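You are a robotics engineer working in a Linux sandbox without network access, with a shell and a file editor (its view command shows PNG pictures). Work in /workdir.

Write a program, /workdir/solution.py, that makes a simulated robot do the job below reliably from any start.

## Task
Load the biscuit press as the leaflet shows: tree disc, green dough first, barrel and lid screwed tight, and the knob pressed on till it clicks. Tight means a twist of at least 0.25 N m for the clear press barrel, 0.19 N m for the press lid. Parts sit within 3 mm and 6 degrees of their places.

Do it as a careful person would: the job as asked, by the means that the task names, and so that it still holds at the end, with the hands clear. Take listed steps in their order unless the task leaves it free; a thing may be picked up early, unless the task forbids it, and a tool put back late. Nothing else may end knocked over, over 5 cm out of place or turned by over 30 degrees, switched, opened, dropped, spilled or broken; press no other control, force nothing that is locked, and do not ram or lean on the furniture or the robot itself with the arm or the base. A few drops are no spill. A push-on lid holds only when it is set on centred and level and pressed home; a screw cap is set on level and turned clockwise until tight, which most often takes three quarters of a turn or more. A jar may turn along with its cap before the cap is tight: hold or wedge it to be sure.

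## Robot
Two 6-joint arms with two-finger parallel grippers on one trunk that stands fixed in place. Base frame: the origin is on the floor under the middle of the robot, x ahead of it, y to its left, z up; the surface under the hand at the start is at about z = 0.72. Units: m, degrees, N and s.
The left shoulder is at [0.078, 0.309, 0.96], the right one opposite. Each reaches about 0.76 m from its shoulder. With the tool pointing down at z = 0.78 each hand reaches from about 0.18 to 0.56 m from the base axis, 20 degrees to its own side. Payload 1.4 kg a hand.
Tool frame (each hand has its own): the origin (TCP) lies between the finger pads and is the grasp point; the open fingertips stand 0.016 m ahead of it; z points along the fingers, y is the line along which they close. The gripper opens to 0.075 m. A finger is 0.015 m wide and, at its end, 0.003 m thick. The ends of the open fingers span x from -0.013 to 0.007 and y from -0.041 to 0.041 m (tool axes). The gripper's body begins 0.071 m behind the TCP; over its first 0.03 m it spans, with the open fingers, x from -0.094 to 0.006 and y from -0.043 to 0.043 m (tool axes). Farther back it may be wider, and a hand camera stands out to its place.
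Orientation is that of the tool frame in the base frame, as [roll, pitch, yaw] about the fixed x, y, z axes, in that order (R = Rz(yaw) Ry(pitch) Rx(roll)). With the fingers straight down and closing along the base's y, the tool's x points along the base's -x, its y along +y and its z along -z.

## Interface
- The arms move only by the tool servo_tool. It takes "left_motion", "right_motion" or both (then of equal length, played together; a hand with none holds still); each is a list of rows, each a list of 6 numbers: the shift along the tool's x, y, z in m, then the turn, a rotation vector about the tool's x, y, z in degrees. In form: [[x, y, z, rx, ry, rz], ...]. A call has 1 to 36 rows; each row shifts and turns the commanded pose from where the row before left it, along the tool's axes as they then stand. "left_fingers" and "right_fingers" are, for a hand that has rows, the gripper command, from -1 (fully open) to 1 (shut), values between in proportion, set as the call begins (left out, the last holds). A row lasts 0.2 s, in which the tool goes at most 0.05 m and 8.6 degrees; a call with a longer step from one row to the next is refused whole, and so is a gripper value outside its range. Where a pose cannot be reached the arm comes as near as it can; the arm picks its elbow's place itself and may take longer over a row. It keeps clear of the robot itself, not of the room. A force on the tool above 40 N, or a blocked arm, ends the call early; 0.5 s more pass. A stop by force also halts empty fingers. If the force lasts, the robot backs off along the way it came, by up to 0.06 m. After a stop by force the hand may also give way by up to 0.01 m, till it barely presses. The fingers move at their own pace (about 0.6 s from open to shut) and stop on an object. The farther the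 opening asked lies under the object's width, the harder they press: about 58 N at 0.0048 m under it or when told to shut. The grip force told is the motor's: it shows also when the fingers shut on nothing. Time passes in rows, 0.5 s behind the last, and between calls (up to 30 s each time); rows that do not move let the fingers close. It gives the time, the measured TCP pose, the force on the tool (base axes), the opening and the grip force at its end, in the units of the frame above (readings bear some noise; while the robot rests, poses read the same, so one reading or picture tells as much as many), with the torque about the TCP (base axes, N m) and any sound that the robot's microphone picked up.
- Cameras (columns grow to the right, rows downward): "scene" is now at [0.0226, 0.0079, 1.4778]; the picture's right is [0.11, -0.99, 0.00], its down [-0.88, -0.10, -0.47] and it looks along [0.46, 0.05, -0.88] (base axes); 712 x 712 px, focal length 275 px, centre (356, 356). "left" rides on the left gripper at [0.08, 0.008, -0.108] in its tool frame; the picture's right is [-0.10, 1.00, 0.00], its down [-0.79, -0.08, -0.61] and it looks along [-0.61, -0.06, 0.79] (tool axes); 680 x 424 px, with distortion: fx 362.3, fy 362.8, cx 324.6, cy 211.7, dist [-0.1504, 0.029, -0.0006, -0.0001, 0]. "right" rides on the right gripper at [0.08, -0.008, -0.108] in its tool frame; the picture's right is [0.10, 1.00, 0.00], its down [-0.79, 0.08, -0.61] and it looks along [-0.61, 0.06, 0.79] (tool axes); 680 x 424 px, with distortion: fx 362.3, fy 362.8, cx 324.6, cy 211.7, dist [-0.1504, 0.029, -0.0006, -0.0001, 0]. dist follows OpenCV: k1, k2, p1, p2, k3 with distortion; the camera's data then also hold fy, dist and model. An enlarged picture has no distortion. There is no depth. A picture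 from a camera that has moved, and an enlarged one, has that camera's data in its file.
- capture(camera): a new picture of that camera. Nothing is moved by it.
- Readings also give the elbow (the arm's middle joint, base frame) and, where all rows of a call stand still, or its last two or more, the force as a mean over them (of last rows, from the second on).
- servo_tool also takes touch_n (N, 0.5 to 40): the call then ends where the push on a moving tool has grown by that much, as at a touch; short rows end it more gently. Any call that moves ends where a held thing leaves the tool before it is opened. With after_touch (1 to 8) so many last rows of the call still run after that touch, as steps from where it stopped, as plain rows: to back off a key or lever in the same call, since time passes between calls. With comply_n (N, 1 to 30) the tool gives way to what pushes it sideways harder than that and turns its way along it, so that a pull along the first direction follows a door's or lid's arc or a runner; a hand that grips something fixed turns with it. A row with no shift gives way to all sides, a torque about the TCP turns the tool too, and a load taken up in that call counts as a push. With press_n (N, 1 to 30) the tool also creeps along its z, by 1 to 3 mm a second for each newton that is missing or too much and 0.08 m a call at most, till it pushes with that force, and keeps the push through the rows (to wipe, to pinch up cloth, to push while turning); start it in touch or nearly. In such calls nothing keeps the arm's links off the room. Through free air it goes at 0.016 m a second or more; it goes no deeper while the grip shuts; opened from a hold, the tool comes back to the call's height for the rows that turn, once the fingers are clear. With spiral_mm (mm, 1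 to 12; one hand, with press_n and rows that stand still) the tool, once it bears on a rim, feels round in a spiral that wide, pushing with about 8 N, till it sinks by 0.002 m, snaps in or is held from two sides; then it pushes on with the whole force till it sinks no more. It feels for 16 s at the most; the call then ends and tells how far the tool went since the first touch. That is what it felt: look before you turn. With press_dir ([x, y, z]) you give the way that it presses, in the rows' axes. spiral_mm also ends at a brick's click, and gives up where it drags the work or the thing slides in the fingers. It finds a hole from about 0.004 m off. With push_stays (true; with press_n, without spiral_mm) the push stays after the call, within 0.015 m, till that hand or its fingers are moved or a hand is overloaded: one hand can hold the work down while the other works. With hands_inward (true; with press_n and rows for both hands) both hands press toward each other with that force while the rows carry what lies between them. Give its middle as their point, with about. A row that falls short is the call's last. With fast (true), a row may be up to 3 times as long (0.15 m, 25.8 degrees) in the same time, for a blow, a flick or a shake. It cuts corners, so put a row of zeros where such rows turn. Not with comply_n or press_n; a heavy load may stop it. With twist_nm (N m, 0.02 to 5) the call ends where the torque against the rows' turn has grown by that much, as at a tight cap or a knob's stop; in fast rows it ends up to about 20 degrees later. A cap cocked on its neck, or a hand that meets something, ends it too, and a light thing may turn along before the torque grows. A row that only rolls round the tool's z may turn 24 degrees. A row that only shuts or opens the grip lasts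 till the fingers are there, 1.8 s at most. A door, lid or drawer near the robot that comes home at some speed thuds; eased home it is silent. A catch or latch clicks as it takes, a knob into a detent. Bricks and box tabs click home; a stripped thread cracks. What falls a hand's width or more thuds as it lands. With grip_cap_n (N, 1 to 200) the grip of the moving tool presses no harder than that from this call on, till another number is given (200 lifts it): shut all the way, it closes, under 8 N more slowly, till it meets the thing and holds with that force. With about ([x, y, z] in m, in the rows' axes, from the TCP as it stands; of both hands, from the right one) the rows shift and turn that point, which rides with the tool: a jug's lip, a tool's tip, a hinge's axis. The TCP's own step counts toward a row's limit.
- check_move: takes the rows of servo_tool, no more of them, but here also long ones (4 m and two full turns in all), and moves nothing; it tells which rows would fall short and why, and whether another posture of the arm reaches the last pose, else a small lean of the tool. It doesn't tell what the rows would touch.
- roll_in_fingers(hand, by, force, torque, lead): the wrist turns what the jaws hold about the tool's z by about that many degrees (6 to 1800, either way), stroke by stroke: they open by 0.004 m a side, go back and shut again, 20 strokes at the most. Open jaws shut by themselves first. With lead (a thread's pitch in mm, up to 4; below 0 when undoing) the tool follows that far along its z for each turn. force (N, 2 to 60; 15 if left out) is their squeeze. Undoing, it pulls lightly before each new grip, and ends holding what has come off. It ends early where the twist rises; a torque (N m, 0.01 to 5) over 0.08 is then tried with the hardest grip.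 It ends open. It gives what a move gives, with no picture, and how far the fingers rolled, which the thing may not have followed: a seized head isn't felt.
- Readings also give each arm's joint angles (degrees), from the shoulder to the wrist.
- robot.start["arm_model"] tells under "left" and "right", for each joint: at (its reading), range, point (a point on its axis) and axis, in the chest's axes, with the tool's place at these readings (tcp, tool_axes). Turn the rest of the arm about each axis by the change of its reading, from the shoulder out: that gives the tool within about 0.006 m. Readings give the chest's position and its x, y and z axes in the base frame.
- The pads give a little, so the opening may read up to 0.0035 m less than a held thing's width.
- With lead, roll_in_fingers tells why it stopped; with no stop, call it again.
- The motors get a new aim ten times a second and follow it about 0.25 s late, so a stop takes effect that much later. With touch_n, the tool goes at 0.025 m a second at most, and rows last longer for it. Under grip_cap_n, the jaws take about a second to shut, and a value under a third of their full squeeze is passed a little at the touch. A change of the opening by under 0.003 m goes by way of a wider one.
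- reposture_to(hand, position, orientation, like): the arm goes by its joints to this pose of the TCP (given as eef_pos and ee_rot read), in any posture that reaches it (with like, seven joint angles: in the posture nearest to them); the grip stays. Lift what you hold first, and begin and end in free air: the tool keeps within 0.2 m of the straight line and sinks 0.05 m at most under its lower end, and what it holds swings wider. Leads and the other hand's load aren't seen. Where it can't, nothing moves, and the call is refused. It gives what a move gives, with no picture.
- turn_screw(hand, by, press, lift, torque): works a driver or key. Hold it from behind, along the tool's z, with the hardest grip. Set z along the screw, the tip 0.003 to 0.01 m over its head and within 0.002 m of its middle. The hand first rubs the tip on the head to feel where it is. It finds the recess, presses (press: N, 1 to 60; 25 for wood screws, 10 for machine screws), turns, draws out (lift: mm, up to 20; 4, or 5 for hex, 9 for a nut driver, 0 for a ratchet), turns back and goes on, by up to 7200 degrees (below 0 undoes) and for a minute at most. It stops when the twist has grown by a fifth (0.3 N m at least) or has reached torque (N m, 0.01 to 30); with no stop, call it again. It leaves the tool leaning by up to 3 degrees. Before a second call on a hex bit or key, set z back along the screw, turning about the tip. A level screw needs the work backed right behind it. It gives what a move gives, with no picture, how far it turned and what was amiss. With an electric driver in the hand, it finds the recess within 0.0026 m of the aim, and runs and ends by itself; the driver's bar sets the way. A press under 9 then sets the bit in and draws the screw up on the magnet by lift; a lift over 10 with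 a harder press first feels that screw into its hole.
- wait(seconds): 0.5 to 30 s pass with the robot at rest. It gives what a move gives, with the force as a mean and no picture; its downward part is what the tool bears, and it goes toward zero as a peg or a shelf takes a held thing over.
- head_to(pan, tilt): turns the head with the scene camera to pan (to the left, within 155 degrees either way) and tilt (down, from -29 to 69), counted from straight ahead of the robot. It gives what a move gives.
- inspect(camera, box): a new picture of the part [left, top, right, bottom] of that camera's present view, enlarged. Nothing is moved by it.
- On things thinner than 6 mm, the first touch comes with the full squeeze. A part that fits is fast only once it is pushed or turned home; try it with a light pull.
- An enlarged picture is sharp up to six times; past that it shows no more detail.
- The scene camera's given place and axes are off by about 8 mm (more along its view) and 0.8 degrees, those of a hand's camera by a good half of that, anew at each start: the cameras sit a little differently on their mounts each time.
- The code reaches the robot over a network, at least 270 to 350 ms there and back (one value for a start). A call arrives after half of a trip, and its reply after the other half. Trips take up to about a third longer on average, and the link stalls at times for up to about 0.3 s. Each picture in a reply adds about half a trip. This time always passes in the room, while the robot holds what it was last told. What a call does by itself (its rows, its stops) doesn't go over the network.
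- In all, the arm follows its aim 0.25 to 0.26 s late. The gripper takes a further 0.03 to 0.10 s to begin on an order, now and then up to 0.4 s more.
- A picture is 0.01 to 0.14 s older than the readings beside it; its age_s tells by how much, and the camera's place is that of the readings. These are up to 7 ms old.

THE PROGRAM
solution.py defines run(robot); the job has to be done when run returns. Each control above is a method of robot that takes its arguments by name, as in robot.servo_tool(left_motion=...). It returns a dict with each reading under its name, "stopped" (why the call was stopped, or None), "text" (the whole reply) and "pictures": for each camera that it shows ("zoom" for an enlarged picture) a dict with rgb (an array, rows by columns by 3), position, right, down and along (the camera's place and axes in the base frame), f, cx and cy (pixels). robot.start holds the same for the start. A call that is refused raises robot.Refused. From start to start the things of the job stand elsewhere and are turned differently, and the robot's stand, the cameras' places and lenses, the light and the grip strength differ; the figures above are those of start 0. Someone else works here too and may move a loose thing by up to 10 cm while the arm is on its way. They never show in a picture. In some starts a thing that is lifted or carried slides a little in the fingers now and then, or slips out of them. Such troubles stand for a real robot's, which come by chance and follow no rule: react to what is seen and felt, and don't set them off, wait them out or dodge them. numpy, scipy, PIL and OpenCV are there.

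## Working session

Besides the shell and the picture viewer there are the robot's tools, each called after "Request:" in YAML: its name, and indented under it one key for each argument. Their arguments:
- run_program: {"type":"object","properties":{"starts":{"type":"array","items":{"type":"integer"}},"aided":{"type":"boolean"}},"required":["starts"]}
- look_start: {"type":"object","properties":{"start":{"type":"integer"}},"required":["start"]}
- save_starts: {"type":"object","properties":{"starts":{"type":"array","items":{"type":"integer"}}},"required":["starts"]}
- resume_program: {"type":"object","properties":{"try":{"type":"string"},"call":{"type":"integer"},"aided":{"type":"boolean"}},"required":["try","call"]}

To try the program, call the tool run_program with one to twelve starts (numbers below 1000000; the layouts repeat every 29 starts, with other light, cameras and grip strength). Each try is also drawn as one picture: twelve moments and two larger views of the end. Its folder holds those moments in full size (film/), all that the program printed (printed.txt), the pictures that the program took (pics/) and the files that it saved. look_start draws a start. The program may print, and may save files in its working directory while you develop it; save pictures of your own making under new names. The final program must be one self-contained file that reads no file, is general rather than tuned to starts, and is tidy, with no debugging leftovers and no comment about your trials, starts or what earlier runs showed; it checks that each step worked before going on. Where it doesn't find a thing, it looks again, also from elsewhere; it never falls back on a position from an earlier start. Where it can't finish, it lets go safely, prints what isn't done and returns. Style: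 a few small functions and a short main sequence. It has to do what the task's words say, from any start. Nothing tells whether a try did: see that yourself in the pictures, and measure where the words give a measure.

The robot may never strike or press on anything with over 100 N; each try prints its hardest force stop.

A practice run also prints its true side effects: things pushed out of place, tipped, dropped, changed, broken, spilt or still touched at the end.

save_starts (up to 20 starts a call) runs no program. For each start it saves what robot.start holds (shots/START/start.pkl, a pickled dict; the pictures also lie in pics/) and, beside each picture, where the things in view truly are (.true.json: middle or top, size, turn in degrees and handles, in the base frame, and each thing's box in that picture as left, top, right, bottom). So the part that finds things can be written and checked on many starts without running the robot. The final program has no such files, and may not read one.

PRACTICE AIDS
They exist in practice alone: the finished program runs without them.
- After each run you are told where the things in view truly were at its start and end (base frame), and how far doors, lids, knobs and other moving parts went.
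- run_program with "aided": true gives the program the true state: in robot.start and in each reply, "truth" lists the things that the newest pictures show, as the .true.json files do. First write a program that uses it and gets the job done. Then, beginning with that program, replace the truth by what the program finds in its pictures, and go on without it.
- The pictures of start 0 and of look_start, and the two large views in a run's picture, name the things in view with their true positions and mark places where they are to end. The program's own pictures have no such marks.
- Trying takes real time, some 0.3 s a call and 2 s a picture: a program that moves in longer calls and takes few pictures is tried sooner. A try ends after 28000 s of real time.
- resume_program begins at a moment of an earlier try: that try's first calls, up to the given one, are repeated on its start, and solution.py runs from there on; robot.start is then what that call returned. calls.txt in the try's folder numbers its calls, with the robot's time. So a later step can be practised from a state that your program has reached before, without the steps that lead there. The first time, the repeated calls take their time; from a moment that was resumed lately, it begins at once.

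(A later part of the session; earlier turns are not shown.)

View /workdir/tmp/m.png

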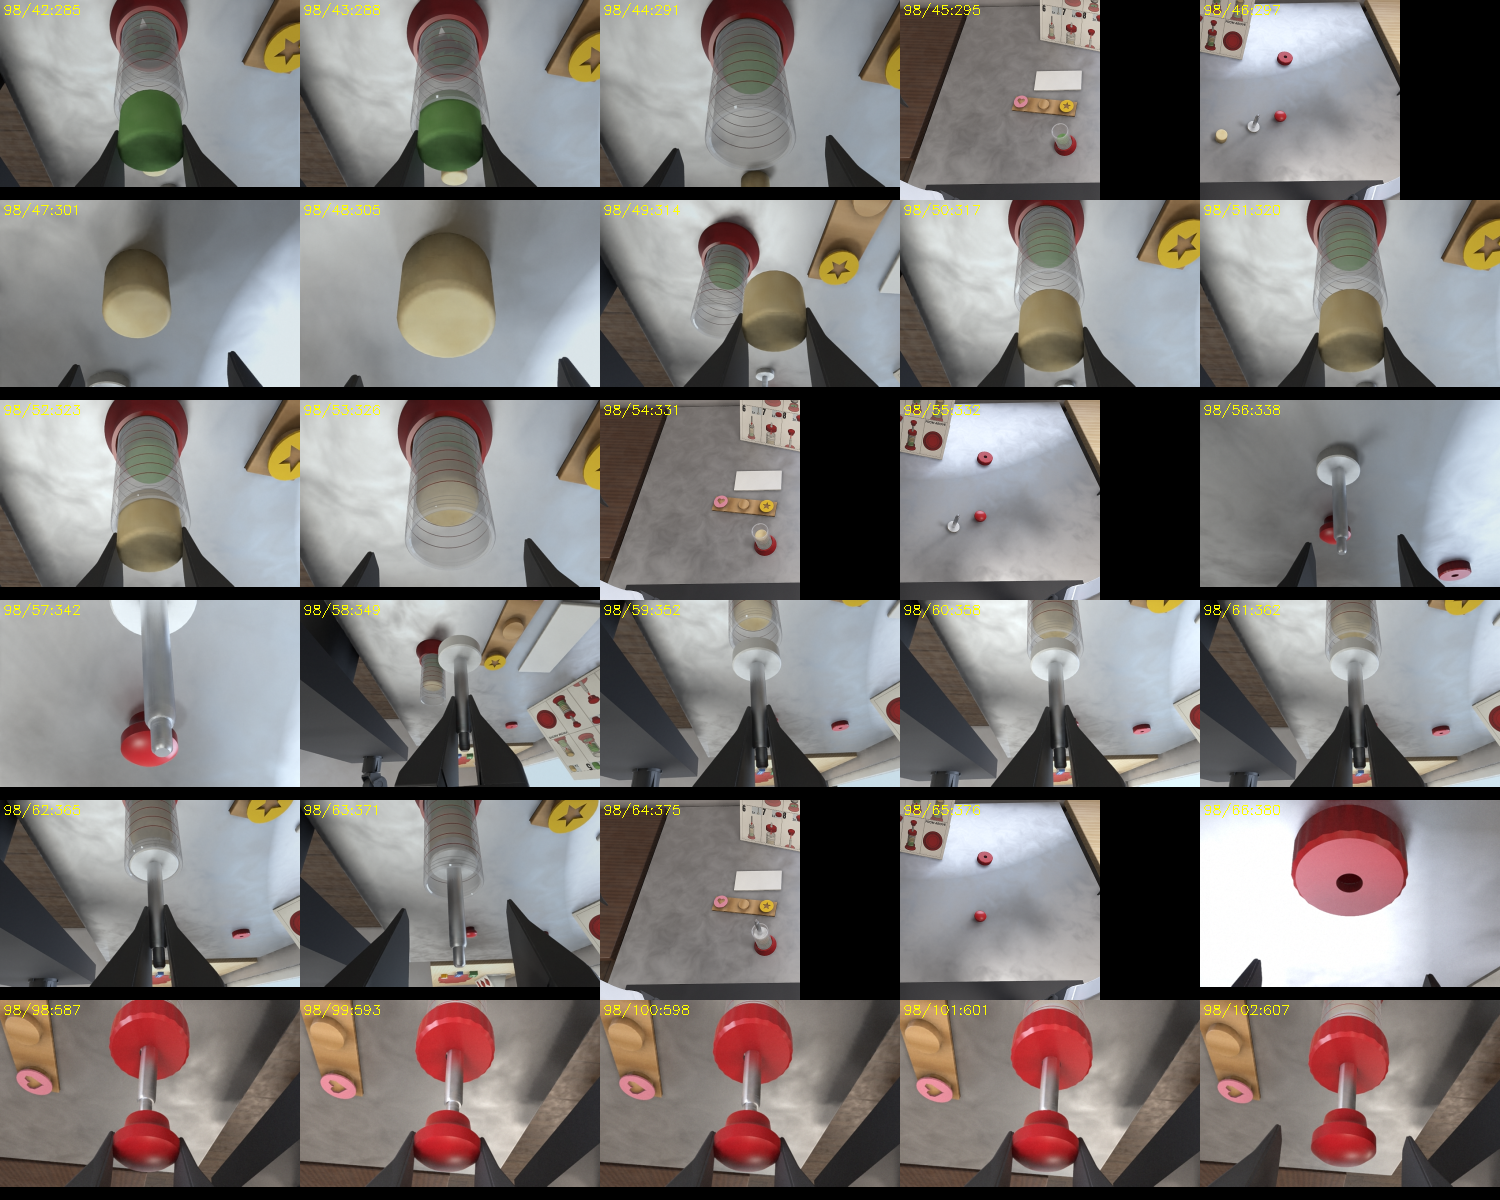

